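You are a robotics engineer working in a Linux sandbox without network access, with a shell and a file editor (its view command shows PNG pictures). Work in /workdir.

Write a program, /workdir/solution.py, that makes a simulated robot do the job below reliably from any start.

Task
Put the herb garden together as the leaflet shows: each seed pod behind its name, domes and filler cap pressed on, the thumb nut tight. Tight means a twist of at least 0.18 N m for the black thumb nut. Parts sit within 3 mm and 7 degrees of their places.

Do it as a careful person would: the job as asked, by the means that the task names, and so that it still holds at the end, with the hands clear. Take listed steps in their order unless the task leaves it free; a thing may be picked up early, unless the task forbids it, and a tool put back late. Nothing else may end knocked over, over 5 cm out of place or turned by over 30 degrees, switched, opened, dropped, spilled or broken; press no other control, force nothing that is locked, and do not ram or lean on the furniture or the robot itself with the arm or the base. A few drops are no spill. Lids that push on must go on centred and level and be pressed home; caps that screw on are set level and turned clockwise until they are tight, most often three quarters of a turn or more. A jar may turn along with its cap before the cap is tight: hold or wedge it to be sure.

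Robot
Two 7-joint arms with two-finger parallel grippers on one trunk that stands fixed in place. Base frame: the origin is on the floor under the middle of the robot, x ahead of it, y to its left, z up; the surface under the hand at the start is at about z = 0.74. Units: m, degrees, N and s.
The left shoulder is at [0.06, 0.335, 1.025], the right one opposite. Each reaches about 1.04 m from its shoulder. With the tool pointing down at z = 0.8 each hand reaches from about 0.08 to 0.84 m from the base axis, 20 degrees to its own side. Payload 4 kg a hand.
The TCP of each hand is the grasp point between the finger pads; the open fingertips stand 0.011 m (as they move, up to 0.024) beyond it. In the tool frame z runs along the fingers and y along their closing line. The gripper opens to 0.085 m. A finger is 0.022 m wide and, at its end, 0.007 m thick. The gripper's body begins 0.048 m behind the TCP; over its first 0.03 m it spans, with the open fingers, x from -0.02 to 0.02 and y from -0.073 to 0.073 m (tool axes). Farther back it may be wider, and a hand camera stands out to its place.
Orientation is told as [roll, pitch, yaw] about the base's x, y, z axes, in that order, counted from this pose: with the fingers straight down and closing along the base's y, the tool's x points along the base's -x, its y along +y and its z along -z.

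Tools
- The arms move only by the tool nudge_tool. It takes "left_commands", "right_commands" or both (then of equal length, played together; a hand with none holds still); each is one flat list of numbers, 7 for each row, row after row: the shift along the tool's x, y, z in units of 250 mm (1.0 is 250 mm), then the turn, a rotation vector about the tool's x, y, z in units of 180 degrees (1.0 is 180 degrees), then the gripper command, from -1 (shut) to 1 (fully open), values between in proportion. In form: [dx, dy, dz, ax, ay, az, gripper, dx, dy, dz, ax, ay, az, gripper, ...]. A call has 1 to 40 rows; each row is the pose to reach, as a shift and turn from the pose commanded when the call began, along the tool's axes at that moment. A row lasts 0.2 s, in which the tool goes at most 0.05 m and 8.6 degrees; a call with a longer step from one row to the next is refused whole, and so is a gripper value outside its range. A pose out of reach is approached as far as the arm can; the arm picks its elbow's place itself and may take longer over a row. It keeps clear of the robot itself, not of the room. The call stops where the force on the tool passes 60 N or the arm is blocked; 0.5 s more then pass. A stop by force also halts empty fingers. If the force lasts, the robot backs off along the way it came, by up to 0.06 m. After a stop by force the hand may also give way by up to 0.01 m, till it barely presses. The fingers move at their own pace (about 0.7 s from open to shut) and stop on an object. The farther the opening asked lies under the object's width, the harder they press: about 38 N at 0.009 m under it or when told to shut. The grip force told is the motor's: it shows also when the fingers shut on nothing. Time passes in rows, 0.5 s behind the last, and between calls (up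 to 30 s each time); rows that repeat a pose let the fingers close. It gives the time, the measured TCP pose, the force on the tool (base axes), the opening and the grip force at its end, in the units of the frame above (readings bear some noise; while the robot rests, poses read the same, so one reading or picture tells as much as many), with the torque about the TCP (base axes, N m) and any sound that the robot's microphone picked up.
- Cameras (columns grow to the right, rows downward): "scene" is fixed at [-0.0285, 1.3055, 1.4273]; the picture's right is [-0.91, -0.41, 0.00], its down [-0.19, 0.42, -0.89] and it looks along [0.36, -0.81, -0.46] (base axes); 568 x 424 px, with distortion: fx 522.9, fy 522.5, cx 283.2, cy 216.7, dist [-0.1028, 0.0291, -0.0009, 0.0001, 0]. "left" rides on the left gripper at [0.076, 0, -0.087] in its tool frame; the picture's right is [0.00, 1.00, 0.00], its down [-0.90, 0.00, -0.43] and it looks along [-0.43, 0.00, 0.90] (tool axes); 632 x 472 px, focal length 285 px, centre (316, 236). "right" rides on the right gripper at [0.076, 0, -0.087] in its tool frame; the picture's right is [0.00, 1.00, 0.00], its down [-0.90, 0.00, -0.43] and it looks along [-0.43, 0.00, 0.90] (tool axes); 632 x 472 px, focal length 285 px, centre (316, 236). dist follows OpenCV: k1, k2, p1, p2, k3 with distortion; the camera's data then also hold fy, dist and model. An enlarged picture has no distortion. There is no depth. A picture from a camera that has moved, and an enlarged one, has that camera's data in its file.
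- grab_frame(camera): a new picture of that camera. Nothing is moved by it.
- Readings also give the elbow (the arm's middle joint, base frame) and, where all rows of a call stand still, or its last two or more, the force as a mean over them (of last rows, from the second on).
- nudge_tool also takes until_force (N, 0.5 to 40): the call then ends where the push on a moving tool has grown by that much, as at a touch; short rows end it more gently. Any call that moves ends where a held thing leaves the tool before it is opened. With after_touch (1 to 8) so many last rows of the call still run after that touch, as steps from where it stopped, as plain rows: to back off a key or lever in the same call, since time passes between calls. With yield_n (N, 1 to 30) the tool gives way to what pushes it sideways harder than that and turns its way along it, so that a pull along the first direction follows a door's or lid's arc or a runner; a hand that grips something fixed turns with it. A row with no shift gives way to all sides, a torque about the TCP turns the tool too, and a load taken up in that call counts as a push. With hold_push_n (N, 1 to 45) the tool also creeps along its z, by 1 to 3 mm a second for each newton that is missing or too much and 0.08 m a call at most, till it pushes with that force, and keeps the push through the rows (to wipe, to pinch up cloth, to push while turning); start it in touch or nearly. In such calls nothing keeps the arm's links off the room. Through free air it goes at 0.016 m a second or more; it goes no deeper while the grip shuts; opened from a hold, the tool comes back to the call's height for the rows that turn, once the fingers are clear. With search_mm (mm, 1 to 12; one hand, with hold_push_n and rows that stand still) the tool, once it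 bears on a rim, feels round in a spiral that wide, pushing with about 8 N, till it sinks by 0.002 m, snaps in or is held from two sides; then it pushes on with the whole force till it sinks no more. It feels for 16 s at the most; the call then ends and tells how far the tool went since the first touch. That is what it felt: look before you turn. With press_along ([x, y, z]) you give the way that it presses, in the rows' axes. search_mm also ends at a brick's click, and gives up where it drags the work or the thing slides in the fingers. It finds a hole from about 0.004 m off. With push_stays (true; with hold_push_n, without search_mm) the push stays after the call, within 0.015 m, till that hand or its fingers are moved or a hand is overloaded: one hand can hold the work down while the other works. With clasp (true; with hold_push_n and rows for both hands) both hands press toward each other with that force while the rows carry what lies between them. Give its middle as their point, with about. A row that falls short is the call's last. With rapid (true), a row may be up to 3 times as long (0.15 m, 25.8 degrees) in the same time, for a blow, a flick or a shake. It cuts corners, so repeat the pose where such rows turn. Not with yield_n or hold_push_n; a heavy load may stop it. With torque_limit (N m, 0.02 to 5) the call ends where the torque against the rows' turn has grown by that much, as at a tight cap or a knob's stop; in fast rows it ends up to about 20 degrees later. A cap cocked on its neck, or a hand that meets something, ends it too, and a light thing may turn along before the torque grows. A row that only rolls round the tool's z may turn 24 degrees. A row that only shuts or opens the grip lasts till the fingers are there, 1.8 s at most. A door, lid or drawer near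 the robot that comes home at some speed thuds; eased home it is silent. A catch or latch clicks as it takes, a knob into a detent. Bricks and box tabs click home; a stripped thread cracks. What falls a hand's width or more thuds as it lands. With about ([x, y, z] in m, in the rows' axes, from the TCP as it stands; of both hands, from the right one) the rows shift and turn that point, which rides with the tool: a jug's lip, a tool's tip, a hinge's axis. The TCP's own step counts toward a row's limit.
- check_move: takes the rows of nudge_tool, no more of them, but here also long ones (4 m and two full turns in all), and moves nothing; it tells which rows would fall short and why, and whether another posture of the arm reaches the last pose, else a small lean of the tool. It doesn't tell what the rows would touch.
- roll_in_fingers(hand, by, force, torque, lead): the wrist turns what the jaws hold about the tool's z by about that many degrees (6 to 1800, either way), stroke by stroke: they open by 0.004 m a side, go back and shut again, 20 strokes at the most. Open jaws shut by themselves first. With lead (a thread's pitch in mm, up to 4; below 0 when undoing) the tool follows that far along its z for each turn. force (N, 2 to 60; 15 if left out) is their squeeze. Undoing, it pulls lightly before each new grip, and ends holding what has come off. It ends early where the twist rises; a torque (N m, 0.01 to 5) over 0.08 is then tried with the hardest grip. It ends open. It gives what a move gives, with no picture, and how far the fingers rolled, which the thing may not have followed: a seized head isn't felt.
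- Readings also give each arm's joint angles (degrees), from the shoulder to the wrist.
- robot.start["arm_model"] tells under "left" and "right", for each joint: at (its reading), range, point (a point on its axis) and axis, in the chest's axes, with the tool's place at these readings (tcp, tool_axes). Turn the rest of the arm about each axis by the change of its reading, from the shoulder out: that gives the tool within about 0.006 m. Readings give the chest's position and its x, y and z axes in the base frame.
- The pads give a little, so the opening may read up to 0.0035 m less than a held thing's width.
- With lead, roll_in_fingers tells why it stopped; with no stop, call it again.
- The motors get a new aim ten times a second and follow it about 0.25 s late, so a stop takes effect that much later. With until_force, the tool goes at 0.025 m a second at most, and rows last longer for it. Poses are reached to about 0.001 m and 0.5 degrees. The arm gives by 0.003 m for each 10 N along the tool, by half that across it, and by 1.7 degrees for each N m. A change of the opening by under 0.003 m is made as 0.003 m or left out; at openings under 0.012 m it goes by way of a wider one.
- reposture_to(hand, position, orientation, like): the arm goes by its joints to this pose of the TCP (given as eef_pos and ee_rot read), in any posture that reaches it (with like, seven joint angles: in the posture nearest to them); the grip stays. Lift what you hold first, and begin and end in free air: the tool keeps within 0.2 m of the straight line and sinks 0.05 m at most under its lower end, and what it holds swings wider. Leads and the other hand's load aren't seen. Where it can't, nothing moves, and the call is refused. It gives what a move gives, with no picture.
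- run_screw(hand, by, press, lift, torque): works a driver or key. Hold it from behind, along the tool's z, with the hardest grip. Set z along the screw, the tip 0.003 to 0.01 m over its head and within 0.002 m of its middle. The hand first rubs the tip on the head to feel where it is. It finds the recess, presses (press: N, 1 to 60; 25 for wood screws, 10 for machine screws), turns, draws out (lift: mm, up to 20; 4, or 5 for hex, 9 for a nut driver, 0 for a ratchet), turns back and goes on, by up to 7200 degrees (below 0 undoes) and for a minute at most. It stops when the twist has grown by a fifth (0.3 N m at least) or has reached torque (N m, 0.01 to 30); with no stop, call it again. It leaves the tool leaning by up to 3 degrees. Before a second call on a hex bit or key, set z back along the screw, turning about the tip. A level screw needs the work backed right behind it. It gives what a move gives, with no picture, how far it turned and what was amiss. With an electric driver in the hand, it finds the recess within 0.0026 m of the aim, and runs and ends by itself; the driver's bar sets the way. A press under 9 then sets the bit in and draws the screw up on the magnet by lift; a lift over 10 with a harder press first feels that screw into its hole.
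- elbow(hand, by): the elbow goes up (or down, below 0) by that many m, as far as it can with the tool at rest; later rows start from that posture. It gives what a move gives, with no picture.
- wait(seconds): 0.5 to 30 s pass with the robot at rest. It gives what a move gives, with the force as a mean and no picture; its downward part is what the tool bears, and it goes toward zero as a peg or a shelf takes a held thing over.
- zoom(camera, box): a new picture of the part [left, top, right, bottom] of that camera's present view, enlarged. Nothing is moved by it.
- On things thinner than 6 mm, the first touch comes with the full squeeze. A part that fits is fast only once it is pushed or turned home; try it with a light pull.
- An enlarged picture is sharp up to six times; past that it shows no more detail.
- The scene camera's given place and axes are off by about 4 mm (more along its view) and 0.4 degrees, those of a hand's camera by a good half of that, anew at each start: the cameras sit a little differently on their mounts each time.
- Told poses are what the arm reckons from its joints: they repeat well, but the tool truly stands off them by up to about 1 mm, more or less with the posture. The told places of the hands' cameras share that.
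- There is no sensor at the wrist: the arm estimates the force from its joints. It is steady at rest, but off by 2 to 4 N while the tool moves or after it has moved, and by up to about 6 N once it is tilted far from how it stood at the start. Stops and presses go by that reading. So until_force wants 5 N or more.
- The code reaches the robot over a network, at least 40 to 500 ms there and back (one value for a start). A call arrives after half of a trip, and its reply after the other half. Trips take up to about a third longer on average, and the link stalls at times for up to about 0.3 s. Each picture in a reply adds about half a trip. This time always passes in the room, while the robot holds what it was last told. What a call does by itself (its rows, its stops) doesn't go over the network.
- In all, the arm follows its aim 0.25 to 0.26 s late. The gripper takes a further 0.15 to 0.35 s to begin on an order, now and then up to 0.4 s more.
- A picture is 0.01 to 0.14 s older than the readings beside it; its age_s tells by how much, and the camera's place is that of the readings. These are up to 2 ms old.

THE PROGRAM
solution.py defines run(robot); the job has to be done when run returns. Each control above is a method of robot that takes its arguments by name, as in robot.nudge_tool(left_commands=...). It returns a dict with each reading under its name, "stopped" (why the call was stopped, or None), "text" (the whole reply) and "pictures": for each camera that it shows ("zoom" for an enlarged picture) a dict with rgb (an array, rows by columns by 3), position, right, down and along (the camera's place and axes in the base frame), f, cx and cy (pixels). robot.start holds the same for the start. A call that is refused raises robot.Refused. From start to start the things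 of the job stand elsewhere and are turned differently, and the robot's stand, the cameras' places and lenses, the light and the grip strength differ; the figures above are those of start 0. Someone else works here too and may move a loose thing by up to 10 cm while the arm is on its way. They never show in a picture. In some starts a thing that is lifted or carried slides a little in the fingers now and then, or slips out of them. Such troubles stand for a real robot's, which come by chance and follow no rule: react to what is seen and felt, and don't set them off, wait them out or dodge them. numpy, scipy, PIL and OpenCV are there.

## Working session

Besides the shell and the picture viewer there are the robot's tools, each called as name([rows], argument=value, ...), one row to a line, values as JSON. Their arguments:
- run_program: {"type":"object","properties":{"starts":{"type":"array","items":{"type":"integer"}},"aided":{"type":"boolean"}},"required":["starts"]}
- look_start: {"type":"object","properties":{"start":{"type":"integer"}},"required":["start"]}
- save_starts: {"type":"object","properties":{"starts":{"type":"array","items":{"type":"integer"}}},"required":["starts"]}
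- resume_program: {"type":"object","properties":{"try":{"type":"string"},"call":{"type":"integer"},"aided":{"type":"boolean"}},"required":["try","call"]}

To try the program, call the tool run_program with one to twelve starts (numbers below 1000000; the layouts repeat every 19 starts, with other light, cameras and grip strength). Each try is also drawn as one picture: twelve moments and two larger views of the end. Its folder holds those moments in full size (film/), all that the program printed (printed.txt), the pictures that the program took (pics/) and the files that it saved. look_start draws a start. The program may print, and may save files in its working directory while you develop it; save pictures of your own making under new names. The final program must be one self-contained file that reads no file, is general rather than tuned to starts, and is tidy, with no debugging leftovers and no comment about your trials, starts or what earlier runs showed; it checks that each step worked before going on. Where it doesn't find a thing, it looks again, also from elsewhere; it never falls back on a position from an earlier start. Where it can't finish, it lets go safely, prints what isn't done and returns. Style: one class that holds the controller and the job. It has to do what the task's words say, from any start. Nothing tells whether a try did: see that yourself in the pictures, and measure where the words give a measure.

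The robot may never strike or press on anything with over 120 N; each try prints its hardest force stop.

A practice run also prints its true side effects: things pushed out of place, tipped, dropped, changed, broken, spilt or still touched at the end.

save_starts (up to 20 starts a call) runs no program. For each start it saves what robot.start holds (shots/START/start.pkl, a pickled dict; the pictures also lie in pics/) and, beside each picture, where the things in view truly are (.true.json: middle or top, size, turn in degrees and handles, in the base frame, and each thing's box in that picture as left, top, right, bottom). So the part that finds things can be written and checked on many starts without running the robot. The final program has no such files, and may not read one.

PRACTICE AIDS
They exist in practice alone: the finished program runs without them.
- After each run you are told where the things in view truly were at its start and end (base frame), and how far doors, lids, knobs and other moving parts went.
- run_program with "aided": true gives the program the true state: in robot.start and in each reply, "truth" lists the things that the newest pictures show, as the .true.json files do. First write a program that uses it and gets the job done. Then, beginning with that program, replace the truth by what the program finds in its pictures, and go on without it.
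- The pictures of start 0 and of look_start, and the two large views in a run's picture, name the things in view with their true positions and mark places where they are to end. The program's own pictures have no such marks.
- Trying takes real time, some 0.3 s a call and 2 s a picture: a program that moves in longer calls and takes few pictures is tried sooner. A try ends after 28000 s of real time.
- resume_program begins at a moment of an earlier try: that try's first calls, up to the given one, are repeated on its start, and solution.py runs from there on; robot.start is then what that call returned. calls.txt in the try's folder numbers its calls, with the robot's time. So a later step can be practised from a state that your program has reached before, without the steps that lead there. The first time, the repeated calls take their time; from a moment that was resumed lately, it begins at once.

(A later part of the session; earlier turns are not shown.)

```bash
cd /workdir; cat src/a_head.py src/b_see.py
```

```text
"""Puts the herb garden together with two arms, guided by the hand cameras.

Lengths are in millimetres and angles in degrees. A pose is a 4 x 4 matrix in the base frame.
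A part's own frame stands on the middle of its foot; the frames of trough, deck and hood have
x along their length and y toward the post.
"""
from contextlib import suppress
from itertools import islice, product
from types import SimpleNamespace as Record

import cv2
import numpy as np
from scipy.optimize import least_squares, linear_sum_assignment
from scipy.spatial import KDTree
from scipy.spatial.transform import Rotation

HANDS = ('left', 'right')
TABLE = 740.0
WORKSPACE = ((180, 1020), (-760, 760))

# Pixel classes. A pixel is SEEN and of any number of colours, or COVERED by a known thing, or neither.
MAT, PALE, BLACK, BROWN, WOOD, CLEAR, BLUE, PURPLE, RED, ORANGE, YELLOW, GREEN, SEEN, COVERED = (
    1 << bit for bit in range(14))
HERBS = {'basil': GREEN, 'chive': PURPLE, 'dill': YELLOW, 'thyme': RED}
LABEL = GREEN | PURPLE | YELLOW | RED

# What is on the table, in the order in which it is looked for. The post stands in the holder.
LARGE = ('deck', 'trough', 'leaflet', 'hood', 'holder')
ROUND = (*HERBS, 'basket', 'dome', 'cap', 'dipstick', 'nut')
KIT = {kind: 4 if kind in ('basket', 'dome') else 1 for kind in (*LARGE, 'post', *ROUND)}

# The kit. Deck places are in the deck's frame, the others in the trough's.
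DECK_FOOT, DECK_TOP, DECK_END = 64, 6, 158
PLANT_HOLES = [(x, -7.9) for x in (-116, -50.4, 50.4, 116)]
LABEL_Y = -43.9
FILLER_HOLE, DIPSTICK_HOLE = (83, 34.1), (-83, 36)
SOCKET_Y, RIM = 78.5, 72
POST_FOOT, SHOULDER, STUD_TOP = 30, 150, 181
HUB_Y, HUB_TOP = 46, 20
POST_TWIST = 3  # how far the post gives before the hood slips round on it
NUT_DRAG = .5  # how far a last twist of the nut takes the hood along
NUT_OPENING = 42  # at which the jaws turn freely round the nut
FREE_STROKES = 5  # how many strokes of the wrist the thread surely takes before the nut seats
HOLDER_FLOOR, HOLDER_TOP = 6, 36
SNAP_ON = ('dome', 'cap')
TIGHT = .25  # N m: the twist that the nut has to take, with a margin over the 0.18 N m asked
ATTEMPTS = 4

# How each kind is held: its width, the height of the fingertips on it, the point between the
# pads, how far the jaws are driven under its width, and the turns of the jaws that suit it.
ANY_TURN = range(0, 360, 15)
GRIPS = {
    'deck': Record(width=14, tip=11, pinch=(0, 0, 24), squeeze=12, turns=(90, 270)),
    'basket': Record(width=47, tip=44, pinch=(0, 0, 53), squeeze=3.5, turns=ANY_TURN),
    'dome': Record(width=54, tip=7, pinch=(0, 0, 22), squeeze=2.5, turns=ANY_TURN),
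    'cap': Record(width=28, tip=12, pinch=(0, 0, 21), squeeze=4, turns=ANY_TURN),
    'dipstick': Record(width=22, tip=53.5, pinch=(0, 0, 66), squeeze=4, turns=ANY_TURN),
    'post': Record(width=18, tip=120, pinch=(0, 0, 137), squeeze=12, turns=(0, 90, 180, 270)),
    'hood': Record(width=24, tip=2.5, pinch=(0, 4, 13), squeeze=12, turns=(270, 90)),
    'nut': Record(width=30, tip=4, pinch=(0, 0, 13), squeeze=4, turns=ANY_TURN),
    **{herb: Record(width=30, tip=42, pinch=(0, 0, 51), squeeze=3.5, turns=ANY_TURN) for herb in HERBS},
}

# The robot.
DOWN = np.diag([-1., 1, -1, 1])
SHOULDERS = {'left': np.array([60., 335, 1025]), 'right': np.array([60., -335, 1025])}
UPPER_ARM, FOREARM, WRIST_TO_TCP = 420.8, 314.3, 309.5
NEAREST, FARTHEST = 275, 724
EASY_POSTURE = [0, 25, -25, 85, 10, 70, 0]
CAMERA = np.array([[0, -.9025, -.4307, 76], [1, 0, 0, 0], [0, -.4307, .9025, -87], [0, 0, 0, 1]])
WIDEST, RELEASE = 85, 8
LEANS = (0, 8, -8, 16, -16, 25, -25, 35, -35)
SURVEY_SPOTS = ((400, 130, 0), (590, 130, 20), (590, 450, 20), (420, 500, 0))
OTHER_SPOTS = ((330, 300, -10), (500, -30, 10), (660, 290, 35), (520, 620, 15))


class HerbGarden:
    """The controller (seeing, planning, moving) and the job."""

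    class Setback(Exception):
        """A step did not work out; it may be tried again."""

    def __init__(self, robot):
        self.robot = robot
        self.scores = [] #DEV
        self.state = robot.start
        self.shapes = self.build_shapes()
        self.parts, self.steps = [], []
        self.working, self.snaps = 'left', 0
        self.mount = {hand: np.eye(4) for hand in HANDS}
        self.mat, self.mat_tint, self.mat_colour = None, {}, {}
        self.opening = {hand: WIDEST for hand in HANDS}
        self.held = {hand: None for hand in HANDS}

    # ---------------------------------------------------------------- geometry

    @staticmethod
    def frame(x=0., y=0., z=0., roll=0., pitch=0., yaw=0.):
        pose = np.eye(4)
        pose[:3, :3] = Rotation.from_euler('xyz', [roll, pitch, yaw], degrees=True).as_matrix()
        pose[:3, 3] = x, y, z
        return pose

    @staticmethod
    def apply(pose, points):
        return np.asarray(points) @ pose[:3, :3].T + pose[:3, 3]

    @staticmethod
    def shifted(pose, x=0., y=0., z=0.):
        moved = pose.copy()
        moved[:3, 3] += x, y, z
        return moved

    @staticmethod
    def heading(vector):
        return np.degrees(np.arctan2(vector[1], vector[0]))

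    @staticmethod
    def resample(loop, spacing):
        """Evenly spaced points on a closed polygon, and the edge that each lies on."""
        closed = np.vstack([loop, loop[:1]])
        way = np.r_[0, np.cumsum(np.linalg.norm(np.diff(closed, axis=0), axis=1))]
        count = max(8, int(way[-1] / spacing))
        at = (np.arange(count) + .5) * way[-1] / count
        points = np.column_stack([np.interp(at, way, column) for column in closed.T])
        return points, np.searchsorted(way, at) - 1

    def solid(self, colours, levels, core=(0, 0), at=(0, 0), on=None, lean=0.):
        """A convex body: a rectangle (half sizes: core) grown by a radius at each (z, radius).

        With `on` it is a flat mark on that body of its shape, on its underside if at z = 0.
        `lean` shears it along y.
        """
        angles = np.radians(np.arange(4.5, 360, 9))
        circle = np.column_stack([np.cos(angles), np.sin(angles)])

        def ring(z, radius, inset=0.):
            half = np.maximum(np.array(core) - max(inset - radius, 0), 0)
            flat = np.sign(circle) * half + circle * max(radius - inset, .01) + at
            return np.column_stack([flat + (0, lean * z), np.full(len(flat), z)])

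        heights, radii = np.array(levels, float).T
        skin = [self.resample(ring(z, np.interp(z, heights, radii)), 4)[0]
                for z in np.unique(np.r_[heights, np.arange(heights[0], heights[-1], 14)])]
        skin += [self.resample(ring(heights[-1], radii[-1], inset), 10)[0]
                 for inset in np.arange(8, min(core) + radii[-1], 8)]
        return Record(colours=colours, on=on, skin=np.vstack(skin),
                      corners=np.vstack([ring(z, radius) for z, radius in levels]))

    def skin(self, kind):
        return np.vstack([body.skin for body in self.shapes[kind] if body.on is None])

    def top(self, part):
        return self.apply(part.pose, self.skin(part.kind))[:, 2].max()

    def lying(self, kind):
        """The pose of a part that has rolled onto its side: its middle over the origin, its top toward x."""
        skin = self.skin(kind)
        poses = [self.frame(pitch=tilt) @ self.frame(*-skin.mean(axis=0)) for tilt in range(76, 105)]
        return min((self.shifted(pose, z=-self.apply(pose, skin)[:, 2].min()) for pose in poses),
                   key=lambda pose: self.apply(pose, skin)[:, 2].mean())

    def inverted(self, kind):
        return self.frame(z=self.skin(kind)[:, 2].max(), pitch=180)

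    @staticmethod
    def tipped(pose):
        """By how many quarter turns a part is tipped: 0 upright, 1 on its side, 2 upside down."""
        return int(round(1 - pose[2, 2]))

    def build_shapes(self):
        """What each kind of thing looks like: its bodies, then the marks on them."""
        solid = self.solid
        shapes = {
            'trough': [
                solid(PALE, [(0, 5), (3, 8), (RIM - 2, 8), (RIM, 6.5)], (157, 52)),
                solid(PALE, [(0, .5), (RIM, .5)], (18, 18), (0, SOCKET_Y)),
                solid(0, [(RIM, .3)], (9.2, 9.2), (0, SOCKET_Y), on=1)],
            'deck': [
                solid(PALE | LABEL, [(0, 5), (DECK_TOP, 5)], (153, 48)),
                solid(0, [(DECK_TOP, 3), (28, 3), (30, 1)], (4, 27)),
                *[solid(LABEL, [(DECK_TOP, .1)], (24.8, 6.8), (x, LABEL_Y), on=0)
                  for x, _ in PLANT_HOLES],
                *[solid(0, [(DECK_TOP, 21.2)], at=hole, on=0) for hole in PLANT_HOLES],
                solid(0, [(DECK_TOP, 10.5)], at=FILLER_HOLE, on=0),
                solid(0, [(DECK_TOP, 7.8)], at=DIPSTICK_HOLE, on=0)],
            'basket': [
                solid(BLACK, [(41.5, 23.5), (55, 23.5), (56, 22.5)]),
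                solid(BLACK, [(0, 15), (2, 16), (41.5, 21.6)])],
            'dome': [solid(CLEAR | PALE, [(0, 27.2), (27, 27.2), (33, 22), (36, 12)])],
            'cap': [
                solid(BLUE, [(10.4, 13.7), (22.8, 13.7), (24, 12.5)]),
                solid(BLUE, [(0, 9), (2, 10.3), (10.4, 10.3)]),
                solid(0, [(0, 8.8)], on=1)],
            'dipstick': [
                solid(ORANGE | WOOD, [(50.5, 11), (68.5, 11), (71, 8.5)]),
                solid(PALE | BLACK, [(0, 6), (2, 7.2), (50.5, 7.2)])],
            'post head': [
                solid(0, [(SHOULDER, .1)], (8.8, 8.8)),
                solid(0, [(SHOULDER, .1), (167.5, .1)], (5.9, 5.9)),
                solid(0, [(169, 3), (STUD_TOP - 1, 3), (STUD_TOP, 2.1)]),
                solid(0, [(167.5, .1)], (5.9, 5.9), on=1),
                solid(0, [(169, .1)], (4.6, 4.6), on=1),
                solid(0, [(STUD_TOP, 2.1)], on=2)],
            'hood': [
                solid(PALE, [(0, 1), (3, 4), (17, 4), (20, 1)], (136, 20), (0, -37.5)),
                solid(PALE, [(0, .5), (HUB_TOP, .5)], (15, 15), (0, HUB_Y)),
                solid(PALE, [(2, 1), (16, 1)], (11, 23), (0, 8.5)),
                solid(0, [(HUB_TOP, .2)], (6.3, 6.3), (0, HUB_Y), on=1)],
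            'nut': [
                solid(BLACK, [(0, 14), (1.3, 15.2), (15.2, 15.2), (18, 12.5)]),
                solid(0, [(0, 4.2)], on=0)],
            'holder': [
                solid(WOOD, [(0, 1), (HOLDER_TOP, 1)], (24, 59), (0, -30)),
                solid(BROWN | BLACK, [(HOLDER_TOP, 8.3)], at=(0, -63), on=0)],
            'leaflet': [solid(PALE, [(0, 1), (260, 1)], (210, 1), lean=.577)],
        }
        for herb, colour in HERBS.items():
            shapes[herb] = [solid(colour, [(46, 15), (52, 15), (54, 13.2)]),
                            solid(BROWN | BLACK, [(0, 11.5), (1.5, 12.5), (28, 15), (46, 15)])]
        shapes['post'] = [solid(0, [(0, .1), (SHOULDER, .1)], (8.8, 8.8)), *shapes['post head'][1:3]]
        shapes['fallen post'] = [Record(**{**vars(body), 'colours': PALE | BLACK}) for body in shapes['post']]
        shapes['seated deck'] = [solid(0, [(DECK_TOP, 5)], (153, 48)), *shapes['deck'][1:]]
        for kind in ROUND:
            shapes['seated ' + kind] = shapes[kind][:1]
        shapes.update({'seated post': shapes['post head'], 'seated hood': shapes['hood'], 'hub': shapes['hood'][1::2]})
        return shapes

    # ---------------------------------------------------------------- seeing

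    @staticmethod
    def project(view, points):
        local = (points - view.pose[:3, 3]) @ view.pose[:3, :3]
        return view.centre + view.focal * local[..., :2] / np.maximum(local[..., 2:], 5)

    @staticmethod
    def classes_at(view, pixels):
        rows, columns = view.classes.shape
        u = np.clip(np.rint(pixels[..., 0]), 0, columns - 1).astype(int)
        v = np.clip(np.rint(pixels[..., 1]), 0, rows - 1).astype(int)
        return view.classes[v, u]

    def against_mat(self, hand, rgb):
        """The logarithm of a picture's colours over the mat's, which rids them of the camera's colour cast.

        In a camera's first picture the mat is the greenest large area; later it is known by that tint.
        """
        sample = np.log(rgb[::4, ::4].reshape(-1, 3))
        sample = sample[sample[:, 1] > 3.9]
        tints = sample[:, 1:2] - sample[:, ::2]
        if hand not in self.mat_tint:
            greenness = tints.sum(axis=1)
            self.mat_tint[hand] = np.median(tints[greenness > np.percentile(greenness, 70)], axis=0)
        shifts = tints - self.mat_tint[hand]
        mat = sample[(shifts.sum(axis=1) > -.1) & (abs(shifts).max(axis=1) < .15)]
        if len(mat) > 3000 or hand not in self.mat_colour:
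            self.mat_colour[hand] = np.median(mat, axis=0)
        return np.log(rgb) - self.mat_colour[hand]

    def make_view(self, hand, picture):
        """Sorts a picture's pixels by colour, with the green mat as the reference."""
        rgb = cv2.GaussianBlur(picture['rgb'].astype(np.float32), (0, 0), .7) + 4
        ratio = self.against_mat(hand, rgb)
        light = ratio.mean(axis=2)
        a, b = ratio[..., 0] - ratio[..., 1] - .16, ratio[..., 2] - ratio[..., 1] - .17
        chroma, hue = np.hypot(a, b), np.degrees(np.arctan2(b, a))

        def tinted(middle, spread, least, most=9.):
            return (abs((hue - middle + 180) % 360 - 180) < spread) & (chroma > least) & (chroma < most)

        lit = light > -1
        rules = {
            MAT: tinted(-133, 28, .13, .42) & (light > -1.3),
            PALE: (chroma < .13) & (light > -.3) | (chroma < .18) & (light > 0) & (a > -.04),
            BLACK: (light < -1.3) | (light < -.03) & (chroma < .14) | (light < -.8) & (a > -.08),
            BROWN: tinted(-35, 40, .13) & (light < -.1),
            WOOD: tinted(-55, 18, .25, .68) & lit,
            CLEAR: (b - a > .08) & (chroma < .4) & (light > .1),
            BLUE: tinted(133, 25, .3), PURPLE: tinted(56, 22, .25) & lit,
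            RED: tinted(-5, 20, .4) & lit, ORANGE: tinted(-54, 16, .62) & lit,
            YELLOW: tinted(-83, 12, .45) & lit, GREEN: tinted(-128, 20, .42) & lit}
        classes = np.full(light.shape, SEEN, np.uint16)
        for colour, mask in rules.items():
            classes[mask] |= colour
        classes[[0, 1, -2, -1]] = classes[:, [0, 1, -2, -1]] = 0
        grey = rgb.mean(axis=2)
        told = np.eye(4)
        told[:3] = np.column_stack([picture['right'], picture['down'], picture['along'],
                                    1000 * np.asarray(picture['position'])])
        view = Record(hand=hand, told=told, pose=told @ self.mount[hand], tool=self.tool(hand),
                      focal=picture['f'], centre=np.array([picture['cx'], picture['cy']]) - .5,
                      classes=classes,
                      shades=np.dstack([grey, 1.5 * (rgb[..., 0] - rgb[..., 1]),
                                        1.5 * (rgb[..., 2] - rgb[..., 1])]))
        for box in self.hand_boxes(self.gap(hand))[:11]:
            corners = np.array(list(product(*box.T)))
            self.blank(view, self.apply(view.tool, corners), SEEN, 0)
        return view

    def blank(self, view, corners, colours, new_class):
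        """Gives the pixels of these colours inside a body's outline another class."""
        distance = (corners - view.pose[:3, 3]) @ view.pose[:3, 2]
        if distance.max() > 5:
            mask = np.zeros(view.classes.shape, np.uint8)
            hull = cv2.convexHull(np.rint(self.project(view, corners)).astype(np.int32))
            cv2.fillConvexPoly(mask, hull, 1)
            cv2.polylines(mask, [hull], True, 1, int(3 * view.focal / max(distance.mean(), 60)) + 2)
            view.classes[(mask > 0) & (view.classes & colours > 0)] = new_class

    def without(self, view, parts, by_colour=False):
        """A copy of a view in which these parts count neither for nor against anything."""
        view = Record(**{**vars(view), 'classes': view.classes.copy()})
        for part in parts:
            for body in self.shapes[part.kind]:
                colours = body.colours if by_colour and body.colours else SEEN
                self.blank(view, self.apply(part.pose, body.corners), colours, COVERED)
        return view

    def outline(self, shape, pose, view, spacing=2.5):
        """Points on a shape's outline in a view, their outward normals and the colours inside."""
        eye = view.pose[:3, 3]
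        loops = []
        for body in shape:
            corners = self.apply(pose, body.corners)
            order = cv2.convexHull(self.project(view, corners).astype(np.float32), returnPoints=False)
            loop = corners[order[:, 0]]
            normals = np.cross(np.roll(loop, -1, axis=0) - loop, loop - eye)
            normals /= np.linalg.norm(normals, axis=1, keepdims=True) + 1e-9
            loops.append((loop, normals))
        rows = []
        for index, (body, (loop, normals)) in enumerate(zip(shape, loops)):
            length = np.linalg.norm(np.roll(loop, -1, axis=0) - loop, axis=1).sum()
            points, edge = self.resample(loop, np.clip(spacing, length / 160, length / 32))
            underneath = body.on is not None and not body.corners[0, 2]
            keep = np.full(len(points), not underneath or (points[0] - eye) @ pose[:3, 2] > 0)
            for other, (_, walls) in enumerate(loops):
                in_front = other > body.on if body.on is not None else other != index
                if in_front and shape[other].on is None:
                    keep &= ((points - eye) @ walls.T).max(axis=1) > (.4 if other < index else -.2)
            rows.append((points[keep], normals[edge][keep], np.full(keep.sum(), body.colours),
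                         np.full(keep.sum(), index)))
        return [np.concatenate(column) for column in zip(*rows)]

    def edges(self, shape, pose, view, reach):
        """Looks across a shape's outline for edges: how far off they are and how strong."""
        points, normals, colours, _ = self.outline(shape, pose, view)
        total = len(points)
        seen = self.classes_at(view, self.project(view, points)) & SEEN > 0
        points, normals, colours = points[seen], normals[seen], colours[seen, None]
        if len(points) < 8:
            return None
        pixel = np.median((points - view.pose[:3, 3]) @ view.pose[:3, 2]) / view.focal
        step = max(.5 * pixel, reach / 40)
        side = max(2, round(max(1.5 * pixel, 1.) / step))
        count = int(reach / step) + 2 * side + 1
        offsets = step * np.arange(-count, count + 1)
        pixels = self.project(view, points[:, None] + offsets[:, None] * normals[:, None])
        shades = cv2.remap(view.shades, pixels.astype(np.float32), None, cv2.INTER_LINEAR,
                           borderMode=cv2.BORDER_REPLICATE)
        slope = np.linalg.norm(np.roll(shades, -1, axis=1) - np.roll(shades, 1, axis=1), axis=2)
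        before, after = np.roll(slope, 1, axis=1), np.roll(slope, -1, axis=1)
        peak = (slope > before) & (slope >= after)
        peak[:, :side + 1] = peak[:, -side - 1:] = False
        offsets = offsets + step * (after - before) / np.maximum(4 * slope - 2 * before - 2 * after, 1e-6) * peak
        classes = self.classes_at(view, pixels)
        inside, outside = np.roll(classes, side, axis=1), np.roll(classes, -side, axis=1)
        fitting = (colours == 0) | (inside & colours > 0) & (outside & colours == 0)
        contrast = slope * max(1., pixel / step) / 2
        strength = peak * (classes & SEEN > 0) * (.25 + .75 * fitting) * contrast ** 2 / (contrast ** 2 + 40)
        return Record(points=points, normals=normals, offsets=offsets, strength=strength,
                      pixel=pixel, total=total)

    def fit(self, shape, pose, views, slack, reach=6., about=None):
        """Moves a shape until its outline lies on the edges in the views.

        `slack` tells how far it may shift along and turn round the axes of the frame `about`.
        The result's `match` is the share of the visible outline that has found an edge,
        and `sharp` the mean strength of these edges.
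        """
        about = self.frame(*pose[:3, 3]) if about is None else about
        slack = np.maximum(slack, 1e-4) * np.r_[1, 1, 1, np.radians([1, 1, 1])]
        axes, change = about[:3, :3], np.zeros(6)
        result = Record(pose=pose)
        for widths in ((reach / 2, reach / 2, reach / 3), (reach / 4, reach / 6, 0), (0, 0, 0)):
            found = [self.edges(shape, result.pose, view, max(3 * widths[0], 3)) for view in views]
            if not any(found):
                return Record(pose=pose, match=0., shown=0., count=0, sharp=0.)
            pivot, step = about[:3, 3] + axes @ change[:3], np.zeros(6)
            for width in np.repeat(widths, 2):
                stiffness, pull = np.diag(slack ** -2), -change / slack ** 2
                for seen in filter(None, found):
                    sigma = max(width, .45, .7 * seen.pixel)
                    rates = np.hstack([seen.normals @ axes, np.cross(seen.points - pivot, seen.normals) @ axes])
                    near = seen.strength * np.exp(-.5 * ((seen.offsets - (rates @ step)[:, None]) / sigma) ** 2)
                    support = near.sum(axis=1)
                    seen.weight, seen.best = support / (support + .12), near.max(axis=1)
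                    seen.target = (near * seen.offsets).sum(axis=1) / (support + 1e-9)
                    trust = seen.weight / max(seen.pixel, .6) ** 2
                    stiffness += rates.T @ (trust[:, None] * rates)
                    pull += rates.T @ (trust * seen.target)
                step = np.linalg.solve(stiffness, pull)
            change += step
            move = self.frame(*change[:3], *np.degrees(change[3:]))
            weights = np.concatenate([seen.weight for seen in found if seen])
            result = Record(pose=about @ move @ np.linalg.inv(about) @ pose,
                            match=np.mean(weights > .5), count=np.sum(weights > .5),
                            sharp=np.concatenate([seen.best for seen in found if seen]).mean(),
                            shown=max(len(seen.points) / seen.total for seen in found if seen))
        return result

    def fit_around(self, shape, pose, view, slack, spread, step=2, pivot=(0, 0, 0)):
        """The best of the fits begun on a grid round a pose, for shapes with many close edges."""
        starts = [self.shifted(pose, x, y) for x, y in product(np.arange(-spread, spread + 1, step), repeat=2)]
        results = [self.fit(shape, start, [view], slack, 1.25 * step, start @ self.frame(*pivot)) for start in starts]
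        return max(results, key=lambda result: result.sharp - np.linalg.norm(result.pose - pose) / (25 * spread + 1))

    def likeness(self, shape, pose, view):
        """How well the colours inside and outside a shape's outline agree with it (1 at best)."""
        points, normals, colours, owner = self.outline(shape, pose, view)
        pixel = np.linalg.norm(points - view.pose[:3, 3], axis=1, keepdims=True) / view.focal
        inside = self.classes_at(view, self.project(view, points - np.clip(2.5 * pixel, 2.5, 5) * normals))
        outside = self.classes_at(view, self.project(view, points + np.clip(2 * pixel, 3.5, 5) * normals))
        agree = np.where(inside & colours, 1., np.where(inside & MAT, -1., -.3)) - (outside & colours > 0)
        counts = (inside & SEEN > 0) & (colours > 0)
        sums, totals = (np.bincount(owner, values * counts, len(shape)) for values in (agree, 1))
        weights = np.sqrt(totals) * [1 if body.on is None else .5 for body in shape]
        return (weights * sums / (totals + 1)).sum() / (weights.sum() + .5)

    def find_mat(self, views):
        """The outline of the mat that covers the table."""
        cell = 10
        xs, ys = (np.arange(low, high, cell) for low, high in WORKSPACE)
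        grid = np.stack([*np.meshgrid(xs, ys), np.full((len(ys), len(xs)), TABLE)], axis=-1)
        seen = np.array([self.classes_at(view, self.project(view, grid)) for view in views])
        green = np.uint8(np.count_nonzero(seen & MAT, axis=0) > np.count_nonzero(seen, axis=0) / 2)
        count, labels = cv2.connectedComponents(cv2.morphologyEx(green, cv2.MORPH_OPEN, np.ones((3, 3))))
        if count < 2:
            raise self.Setback('the mat was not found')
        largest = labels == 1 + np.bincount(labels.ravel())[1:].argmax()
        return cv2.convexHull(np.float32(grid[largest][:, :2]))[:, 0]

    def proposals(self, shape, stances, views, area, cell):
        """Likely poses of a shape within a polygon: its top view is slid over the views' evidence."""
        border = max(abs(body.corners[:, :2]).max() for body in shape) + 20
        corner = area.min(axis=0) - border
        xs, ys = (np.arange(low, high, cell) for low, high in zip(corner, area.max(axis=0) + border))
        grid = np.stack([*np.meshgrid(xs, ys, indexing='ij'), np.zeros((len(xs), len(ys)))], axis=-1)
        allowed = np.zeros(grid.shape[:2], np.uint8)
        cv2.fillConvexPoly(allowed, np.int32((area - corner)[:, ::-1] / cell), 1)
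        above = Record(pose=self.frame(0, 0, 5000, 180), focal=5000., centre=np.zeros(2))
        classes, evidence = {}, {}

        def plan(level, colours):
            if level not in classes:
                classes[level] = np.array([self.classes_at(view, self.project(view, grid + (0, 0, level)))
                                           for view in views])
            if (level, colours) not in evidence:
                seen = classes[level]
                votes = np.where(seen & colours, 1., np.where(seen & MAT, -1., -.4 * (seen & SEEN > 0)))
                evidence[level, colours] = np.float32(votes.sum(axis=0) / ((seen > 0).sum(axis=0) + .3))
            return evidence[level, colours]

        scores = []
        for stance in stances:
            points, normals, colours, _ = self.outline(shape, stance, above, cell)
            levels = TABLE + np.rint((points[:, 2] - TABLE) / (2 * cell)) * 2 * cell
            half = int(abs(points[:, :2]).max() / cell) + 3
            score = np.zeros(grid.shape[:2], np.float32)
            for level, colour in set(zip(levels[colours > 0], colours[colours > 0])):
                chosen = (levels == level) & (colours == colour)
                kernel = np.zeros((2 * half + 1,) * 2, np.float32)
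                for offset, vote in ((-.75 * cell, .6), (1.5 * cell, -.4)):
                    cells = np.rint((points + offset * normals)[chosen, :2] / cell).astype(int) + half
                    np.add.at(kernel, tuple(cells.T), vote / (colours > 0).sum())
                score += cv2.filter2D(plan(level, colour), -1, kernel, borderType=cv2.BORDER_CONSTANT)
            scores.append(score * allowed)
        scores, poses = np.array(scores), []
        while len(poses) < 5 and scores.max() > .15:
            best, i, j = np.unravel_index(scores.argmax(), scores.shape)
            poses.append(self.shifted(stances[best], xs[i], ys[j]))
            alike = [np.trace(stance[:3, :3].T @ stances[best][:3, :3]) > 2.5 for stance in stances]
            scores[alike, max(i - 5, 0):i + 6, max(j - 5, 0):j + 6] = 0
        return poses
```

View /workdir/v/m1.png

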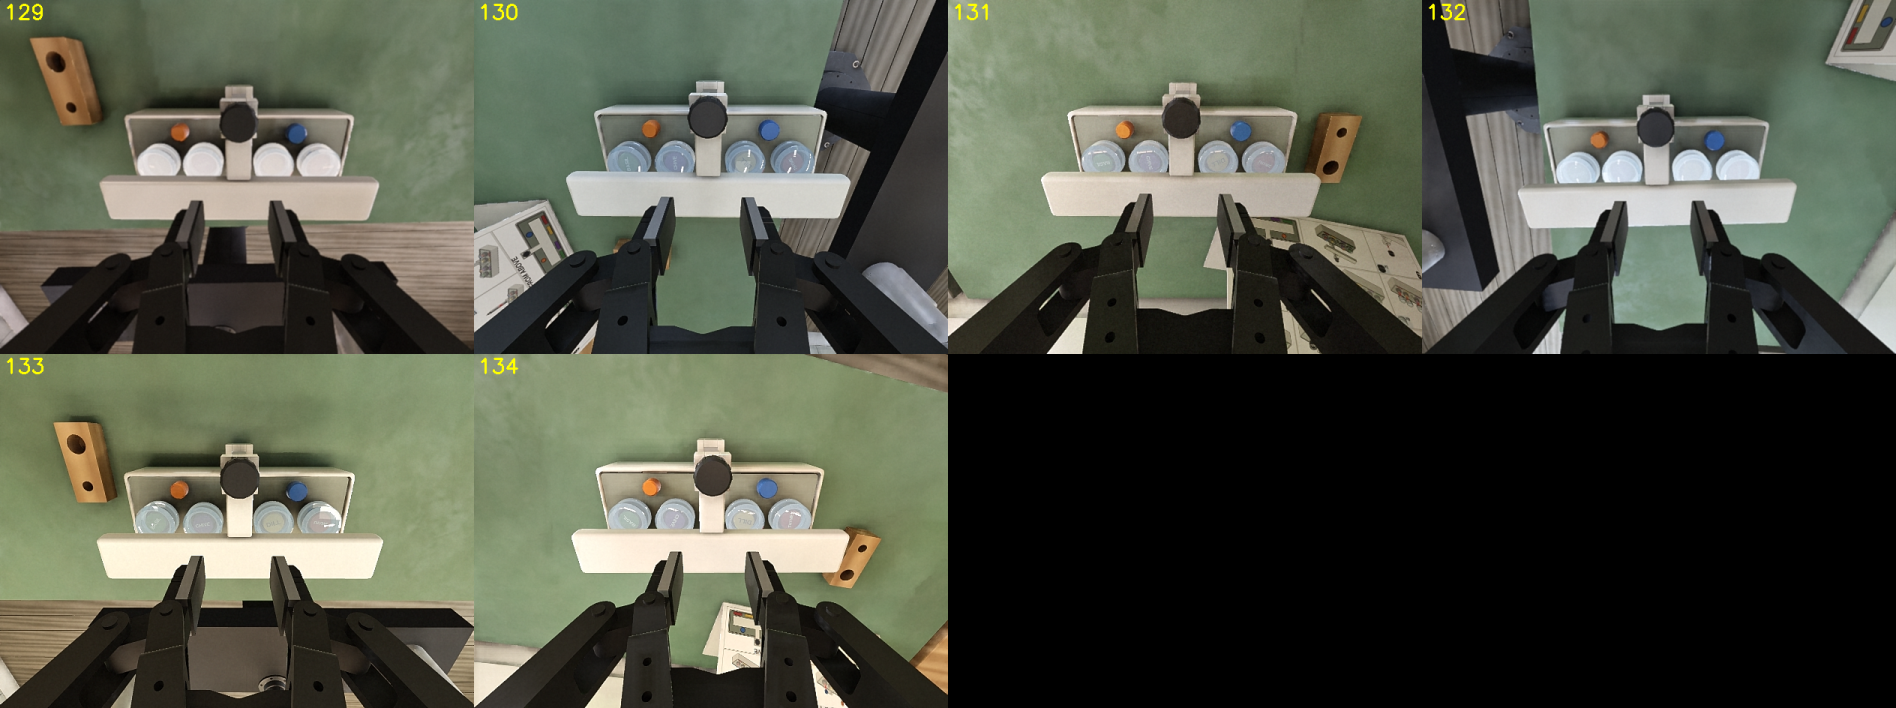

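```bash
cd /workdir; cat src/c_find.py
```

```text
    # ---------------------------------------------------------------- finding things

    def look(self, hand, at=None, field=None):
        """A new view from a hand's camera, enlarged round a point if a field width is given."""
        if field is None:
            return self.make_view(hand, self.call('grab_frame', camera=hand)['pictures'][hand])
        wide = self.robot.start['pictures'][hand]
        size = np.array(wide['rgb'].shape[1::-1])
        camera = Record(pose=self.tool(hand) @ CAMERA, focal=wide['f'], centre=size / 2)
        distance = np.linalg.norm(at - camera.pose[:3, 3])
        half = size / 2 * np.clip(field * camera.focal / distance / size[1], 1 / 5, 1)
        middle = np.clip(self.project(camera, np.asarray(at)), half, size - half)
        box = [int(round(edge)) for edge in (*(middle - half), *(middle + half))]
        return self.make_view(hand, self.call('zoom', camera=hand, box=box)['pictures']['zoom'])

    def stances(self, kind, area, upset):
        """Groups of poses in which a thing may rest, each with its area. After an upset it may have fallen."""
        turns = range(0, 360, 5) if kind in LARGE else (0,)
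        groups = [] if kind == 'post' else [[self.frame(yaw=turn) for turn in turns]]
        floors = [(TABLE, area)]
        if upset and kind not in LARGE:
            lying = self.lying(kind)
            groups.append([self.frame(yaw=turn) @ lying for turn in range(0, 360, 10 if kind in ROUND else 4)])
            groups += [[self.inverted(kind)]] * (kind in ROUND)
            if self.steps[0].part:
                top = self.apply(self.steps[0].part.pose, self.shapes['deck'][0].corners)
                floors.append((top[:, 2].max(), cv2.convexHull(np.float32(top[:, :2]))[:, 0]))
        return [([self.shifted(pose, z=level) for pose in group], area) for group in groups for level, area in floors]

    def looks(self, kind):
        return self.shapes['fallen post' if kind == 'post' else kind]

    def weigh(self, kind, pose, views):
        """The fit of a loose thing to the views, with the `likeness` of its colours; None if it isn't there."""
        shape, lying = self.looks(kind), self.tipped(pose) == 1
        slack, reach = (((10, 10, 3, 0, 0, 5), 14) if kind in LARGE else
                        ((8, 8, 0, 0, 0, 8), 8) if lying else ((4, 4, 0, 0, 0, 0), 6))
        fits = [(self.fit(shape, pose, [view], slack, reach), view) for view in views]
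        weights = np.array([result.shown ** 2 for result, _ in fits])
        scores = [result.shown and self.likeness(shape, result.pose, view) for result, view in fits]
        likeness = max(weights * scores) if kind == 'post' else weights @ scores / (weights.sum() + .05)
        if likeness <= .3:
            return None
        result = self.fit(shape, pose, views, np.multiply(slack, (1, 1, 0, 1, 1, 1)), reach)
        result.likeness = likeness
        return result

    def find(self, kind, views, area, upset=False):
        """The pose of the most likely thing of a kind within a polygon, or None.

        A fallen part has much the same colours in any stance, so its edges decide between them.
        """
        found = [self.weigh(kind, pose, views) for stances, area in self.stances(kind, area, upset)
                 for pose in self.proposals(self.looks(kind), stances, views, area, 7 if kind in LARGE else 4)]
        if upset and kind not in LARGE:
            ranks = [(fit.likeness * fit.sharp * fit.count ** .2, fit.pose) for fit in found
                     if fit and fit.likeness * fit.match > .3]
        else:
            ranks = [(fit.likeness, fit.pose) for fit in found if fit]
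        return max(ranks, key=lambda rank: rank[0], default=(0, None))[1]

    @staticmethod
    def around(part):
        """The area within which someone may have moved a part."""
        return part.pose[:2, 3] + 130 * np.array([(-1, -1), (1, -1), (1, 1), (-1, 1)])

    def missing(self):
        known = [part.kind for part in self.parts]
        return [kind for kind, count in KIT.items() for _ in range(count - known.count(kind))]

    def take_stock(self, views, kinds, upset):
        """Adds the things of these kinds that the views show to the known parts."""
        views = [self.without(view, self.parts, by_colour=True) for view in views]
        for kind in kinds:
            pose = self.find(kind, views, self.mat, upset)
            if pose is None and kind == 'post' and 'holder' not in self.missing():
                pose = self.shifted(self.part('holder').pose, z=HOLDER_FLOOR)
            if pose is not None:
                self.parts.append(Record(kind=kind, pose=pose, place=None, upset=upset and kind in ROUND))
                views = [self.without(view, self.parts[-1:], by_colour=True) for view in views]

    def overview(self, hand, spots):
        """Views from high over these (x, y to the hand's own side, lean), for either hand."""
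        views = []
        for x, y, lean in spots:
            spot = np.array([x, y * np.sign(SHOULDERS[hand][1]), TABLE + 360])
            yaw = self.heading(spot - SHOULDERS[hand]) + 180
            self.travel(hand, self.within_reach(hand, self.tool_pose(*spot, 0, lean, yaw)), WIDEST)
            views.append(self.look(hand))
        return views

    def views_of(self, hand, part):
        """Views of a part from above and close by, each from another side."""
        for swing, height in ((180, 70), (90, 110), (270, 110)):
            spot = np.r_[part.pose[:2, 3], self.top(part) + height]
            pose = self.tool_pose(*spot, yaw=self.heading(spot - SHOULDERS[hand]) + swing) @ self.frame(-30)
            self.travel(hand, self.above(hand, pose, WIDEST), WIDEST)
            yield self.look(hand)

    def survey(self):
        """Finds everything on the table and calibrates both cameras on the way."""
        self.parts, self.mount = [], {hand: np.eye(4) for hand in HANDS}
        views = [self.look(hand) for hand in HANDS]
        views += self.overview('right', SURVEY_SPOTS) + self.overview('left', SURVEY_SPOTS)
        self.mat = self.find_mat(views)
        self.complete(views, (*LARGE, 'post'))
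        for hand in HANDS:
            views += self.calibrate(hand)
        for view in views:
            view.pose = view.told @ self.mount[view.hand]
        for part in self.parts:
            if part.kind != 'post':
                part.pose = self.fit(self.shapes[part.kind], part.pose, views, (5, 5, 0, 0, 0, 3)).pose
        self.part('post').pose = self.shifted(self.part('holder').pose, z=HOLDER_FLOOR)
        self.complete(views, KIT)
        return views

    def complete(self, views, kinds, upset=False):
        """Looks for what is missing of these kinds, from other places too if need be."""
        for hand, spots in ((None, ()), *product(HANDS, (OTHER_SPOTS,))):
            wanted = [kind for kind in self.missing() if kind in kinds]
            if wanted:
                views += self.overview(hand, spots)
                self.take_stock(views, wanted, upset)

    def calibrate(self, hand):
        """Finds how the camera sits on the hand from views of the deck at two turns and heights."""
        deck = self.part('deck')
        probes = np.array(list(product((-100, 100), (-50, 50), (DECK_TOP,))), float)
        views, sights = [], []
        for yaw, height in ((180, 380), (180, 190), (0, 190)):
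            pose = self.tool_pose(*deck.pose[:2, 3], TABLE + height, yaw=yaw)
            self.travel(hand, self.within_reach(hand, pose @ self.frame(-76 + height / 8, 0, 87)), WIDEST)
            views.append(self.look(hand))
            result = self.fit(self.shapes['deck'], deck.pose, views[-1:], (9, 9, 4, .5, .5, 3), 10)
            if result.match < .7:
                raise self.Setback('the deck was not seen well enough to calibrate on')
            sights.append(self.apply(np.linalg.inv(views[-1].pose) @ result.pose, probes))

        def misfit(x):
            truth = self.apply(deck.pose @ self.frame(x[6], x[7], yaw=x[8]), probes)
            errors = [self.apply(view.told @ self.frame(*x[:6]), sight) - truth
                      for view, sight in zip(views, sights)]
            return np.r_[np.ravel(np.array(errors) * (1, 1, .5)) / .6, x[:3] / 2.5, x[3:6] / .25]

        solution = least_squares(misfit, np.zeros(9))
        self.log('calib', np.abs(solution.fun).max().round(1)) #DEV
        if abs(solution.fun).max() > 4.5:
            raise self.Setback('the views of the deck do not agree')
        self.mount[hand] = self.frame(*solution.x[:6])
        return views

    def part(self, kind):
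        for part in self.parts:
            if part.kind == kind:
                return part
        raise self.Setback(f'no {kind} was found')

    def forget(self, part):
        self.parts = [other for other in self.parts if other is not part]
        if part.place:
            part.place.part = None

    def load(self, hand):
        """What a hand holds, where it is now: a list of one part or none."""
        hold = self.held[hand]
        return [Record(kind=hold.part.kind, pose=self.tool(hand) @ hold.pose)] if hold else []

    def settle(self):
        """Lets the seated parts follow what they sit on."""
        for place in self.steps:
            if place.part:
                place.part.pose = place.base.pose @ place.pose

    def locate(self, part, view):
        """Measures a loose part in a close view; False if it is not where it was thought to be."""
        shape = self.looks(part.kind)
        view = self.without(view, [other for other in self.parts if other is not part and other.kind != 'post'], True)
        turn = 4 if part.kind in LARGE else 8 * (self.tipped(part.pose) == 1)
        result = self.fit(shape, part.pose, [view], (8, 8, 0, 0, 0, turn), 7)
        found = result.shown > .2 and result.match > max(.5, 1.05 - self.likeness(shape, result.pose, view))
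        self.scores = np.round([result.match, result.shown, self.likeness(shape, result.pose, view)], 2).tolist() #DEV
        if found:
            part.pose = result.pose
        return found

    def locate_top(self, hand, part):
        """Measures the head of the post or the hub of the hood in an enlarged view; False if it isn't there."""
        shape, slack, step, pivot = {
            'post': ('post head', (2, 2, 0, 0, 0, 1.5), 2, (0, 0, SHOULDER + HUB_TOP / 2)),
            'hood': ('hub', (3, 3, 1, 2, 2, 2), 4, (0, HUB_Y, HUB_TOP))}[part.kind]
        view = self.without(self.look(hand, self.apply(part.pose, pivot), 70), self.load(hand))
        result = self.fit_around(self.shapes[shape], part.pose, view, slack, 8, step, pivot)
        self.scores = round(float(result.sharp), 2), int(result.count) #DEV
        if result.sharp < .45 or result.count < 30:
            return False
        part.pose = result.pose
        if part.place:
            part.place.pose = np.linalg.inv(part.place.base.pose) @ part.pose
            self.settle()
        return True

    def relocate(self, part, views):
        """Looks near by for a loose part that has gone from its place, or whose stance is in doubt."""
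        self.forget(part)
        views = [self.without(view, self.parts, by_colour=True) for view in views]
        pose = self.find(part.kind, views, self.around(part), part.upset)
        if pose is None:
            raise self.Setback(f'the {part.kind} is no longer where it was')
        part.pose, part.upset = pose, False
        self.parts.append(part)

    def locate_trough(self, view, by_deck):
        """Measures the trough, by its own outline or that of the deck in it; False if it has been moved away."""
        trough = self.part('trough')
        seated = [part for part in self.parts if part.place and part.kind != 'deck']
        view = self.without(view, seated + self.load(view.hand))
        shape, offset = self.shapes['seated deck' if by_deck else 'trough'], self.frame(z=DECK_FOOT * by_deck)
        for spread, step in ((0, 6), (21, 7)):
            result = self.fit_around(shape, trough.pose @ offset, view, (6, 6, 0, 0, 0, 2), spread, step)
            if result.match > .8:
                break
        self.scores = round(float(result.match), 2), int(result.count), spread #DEV
        moved = np.linalg.norm((result.pose - trough.pose @ offset)[:3, 3]) > 4
        if result.match < (.7 if moved else .55) or result.count < 20:
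            return False
        trough.pose = result.pose @ np.linalg.inv(offset)
        self.settle()
        return True

    def relocate_trough(self, views):
        """Finds the trough in views from above, wherever it stands now."""
        trough, shape = self.part('trough'), self.shapes['trough']
        result = self.fit(shape, trough.pose, views, (6, 6, 0, 0, 0, 2))
        self.scores = round(float(result.match), 2) #DEV
        if result.match < .7:
            loose = [part for part in self.parts if part is not trough and not part.place and part.kind != 'deck']
            pose = self.find('trough', [self.without(view, loose, True) for view in views], self.around(trough))
            if pose is not None:
                result = max(result, self.fit(shape, pose, views, (6, 6, 0, 0, 0, 2)), key=lambda result: result.match)
        trough.pose = result.pose
        self.settle()

    def review(self, views):
        """Measures the known things anew in views from above, and forgets those that are gone."""
        self.relocate_trough(views)
        for part in [part for part in self.parts if not part.place and part.kind not in ('trough', 'post')]:
            others = [other for other in self.parts if other is not part and other.kind != 'post']
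            result = self.weigh(part.kind, part.pose, [self.without(view, others, True) for view in views])
            if result and result.match > .5:
                part.pose = result.pose
            else:
                self.forget(part)

    def locate_held(self, hand, view):
        """Measures how the part sits in the fingers now: it may have slid down, and a long one may have swung."""
        hold = self.held[hand]
        kind, pose = hold.part.kind, view.tool @ hold.pose
        about = self.shifted(view.tool, *self.apply(pose, GRIPS[kind].pinch) - view.tool[:3, 3])
        best, best_score = pose, .35
        for swing, slide in product((0,) if kind in ROUND else sorted(range(-24, 25, 3), key=abs), (0, 4, 8, 12)):
            guess = self.shifted(about @ self.frame(pitch=swing) @ np.linalg.inv(about) @ pose, z=-slide)
            slack = .7, .5, 1.5 if slide else .3, .2, 1.2 if swing else .3, .3
            handicap = .1 * (slide > 0) + .25 * (swing != 0) + (slide + abs(swing)) / 400
            if best_score < 1 - handicap:
                result = self.fit(self.shapes[kind], guess, [view], slack, 3, about)
                score = result.match - handicap - np.linalg.norm(result.pose[:2, 3] - guess[:2, 3]) ** 2 / 60
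                if score > best_score:
                    best, best_score = result.pose, score
        self.scores = best_score #DEV
        hold.pose, hold.part.pose = np.linalg.inv(view.tool) @ best, best

    def is_seated(self, part, view):
        """Whether a view shows a part in its place. Putting it in may have shifted the trough."""
        if part.kind == 'deck':
            result = self.fit_around(self.shapes['seated deck'], part.pose, view, (6, 6, 0, 0, 0, 3), 21, 7)
            pose = result.pose @ np.linalg.inv(part.place.pose)
            trough = self.fit(self.shapes['trough'], pose, [view], (4, 4, 0, 0, 0, 1))
            self.scores = np.round([result.match, trough.match, np.linalg.norm((trough.pose - pose)[:3, 3])], 2) #DEV
            if min(result.match - .7, trough.match - .5) < 0 or np.linalg.norm((trough.pose - pose)[:3, 3]) > 4:
                return False
            self.part('trough').pose = pose
            self.settle()
            return True
        self.locate_trough(view, by_deck=part.place.on == 'deck')
        shape = self.shapes['seated ' + part.kind]
        slack, reach, pivot = (((2, 2, 1.5, 3, 1, 3), 7, (0, HUB_Y, HUB_TOP)) if part.kind == 'hood' else
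                               ((1, 1, 3, 0, 0, 3 * (part.kind == 'post')), 5, (0, 0, 0)))
        result = self.fit(shape, part.pose, [view], slack, reach, part.pose @ self.frame(*pivot))
        off = np.linalg.norm(self.apply(result.pose, pivot) - self.apply(part.pose, pivot))
        self.scores = np.round([result.match, off, self.likeness(shape, result.pose, view)], 2) #DEV
        return (result.match > .65 and off < max(5.5, part.place.entry / 4)
                and self.likeness(shape, result.pose, view) >= 0)

    def locate_hood(self, hood, view):
        """The pose of the hood on its post, and how far it is turned against the trough."""
        view = self.without(view, [self.part('nut')])
        hub = hood.pose @ self.frame(0, HUB_Y, HUB_TOP)
        guesses = [hub @ self.frame(yaw=yaw) @ np.linalg.inv(hub) @ hood.pose for yaw in (0, -2, -4, 2)]
        seen = max((self.fit(self.shapes['hood'], guess, [view], (3, 3, 1, 1, 1, 3), 6, hub) for guess in guesses),
                   key=lambda result: result.match)
        view = self.without(view, [Record(kind='hood', pose=seen.pose)])
        under = self.fit(self.shapes['trough'], self.part('trough').pose, [view], (6, 6, 0, 0, 0, 2))
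        self.scores = np.round([seen.match, under.match], 2) #DEV
        if min(seen.match, under.match) < .45:
            raise self.Setback('the hood was not seen well')
        return seen.pose, self.heading((np.linalg.inv(under.pose) @ seen.pose)[:3, 0])
```

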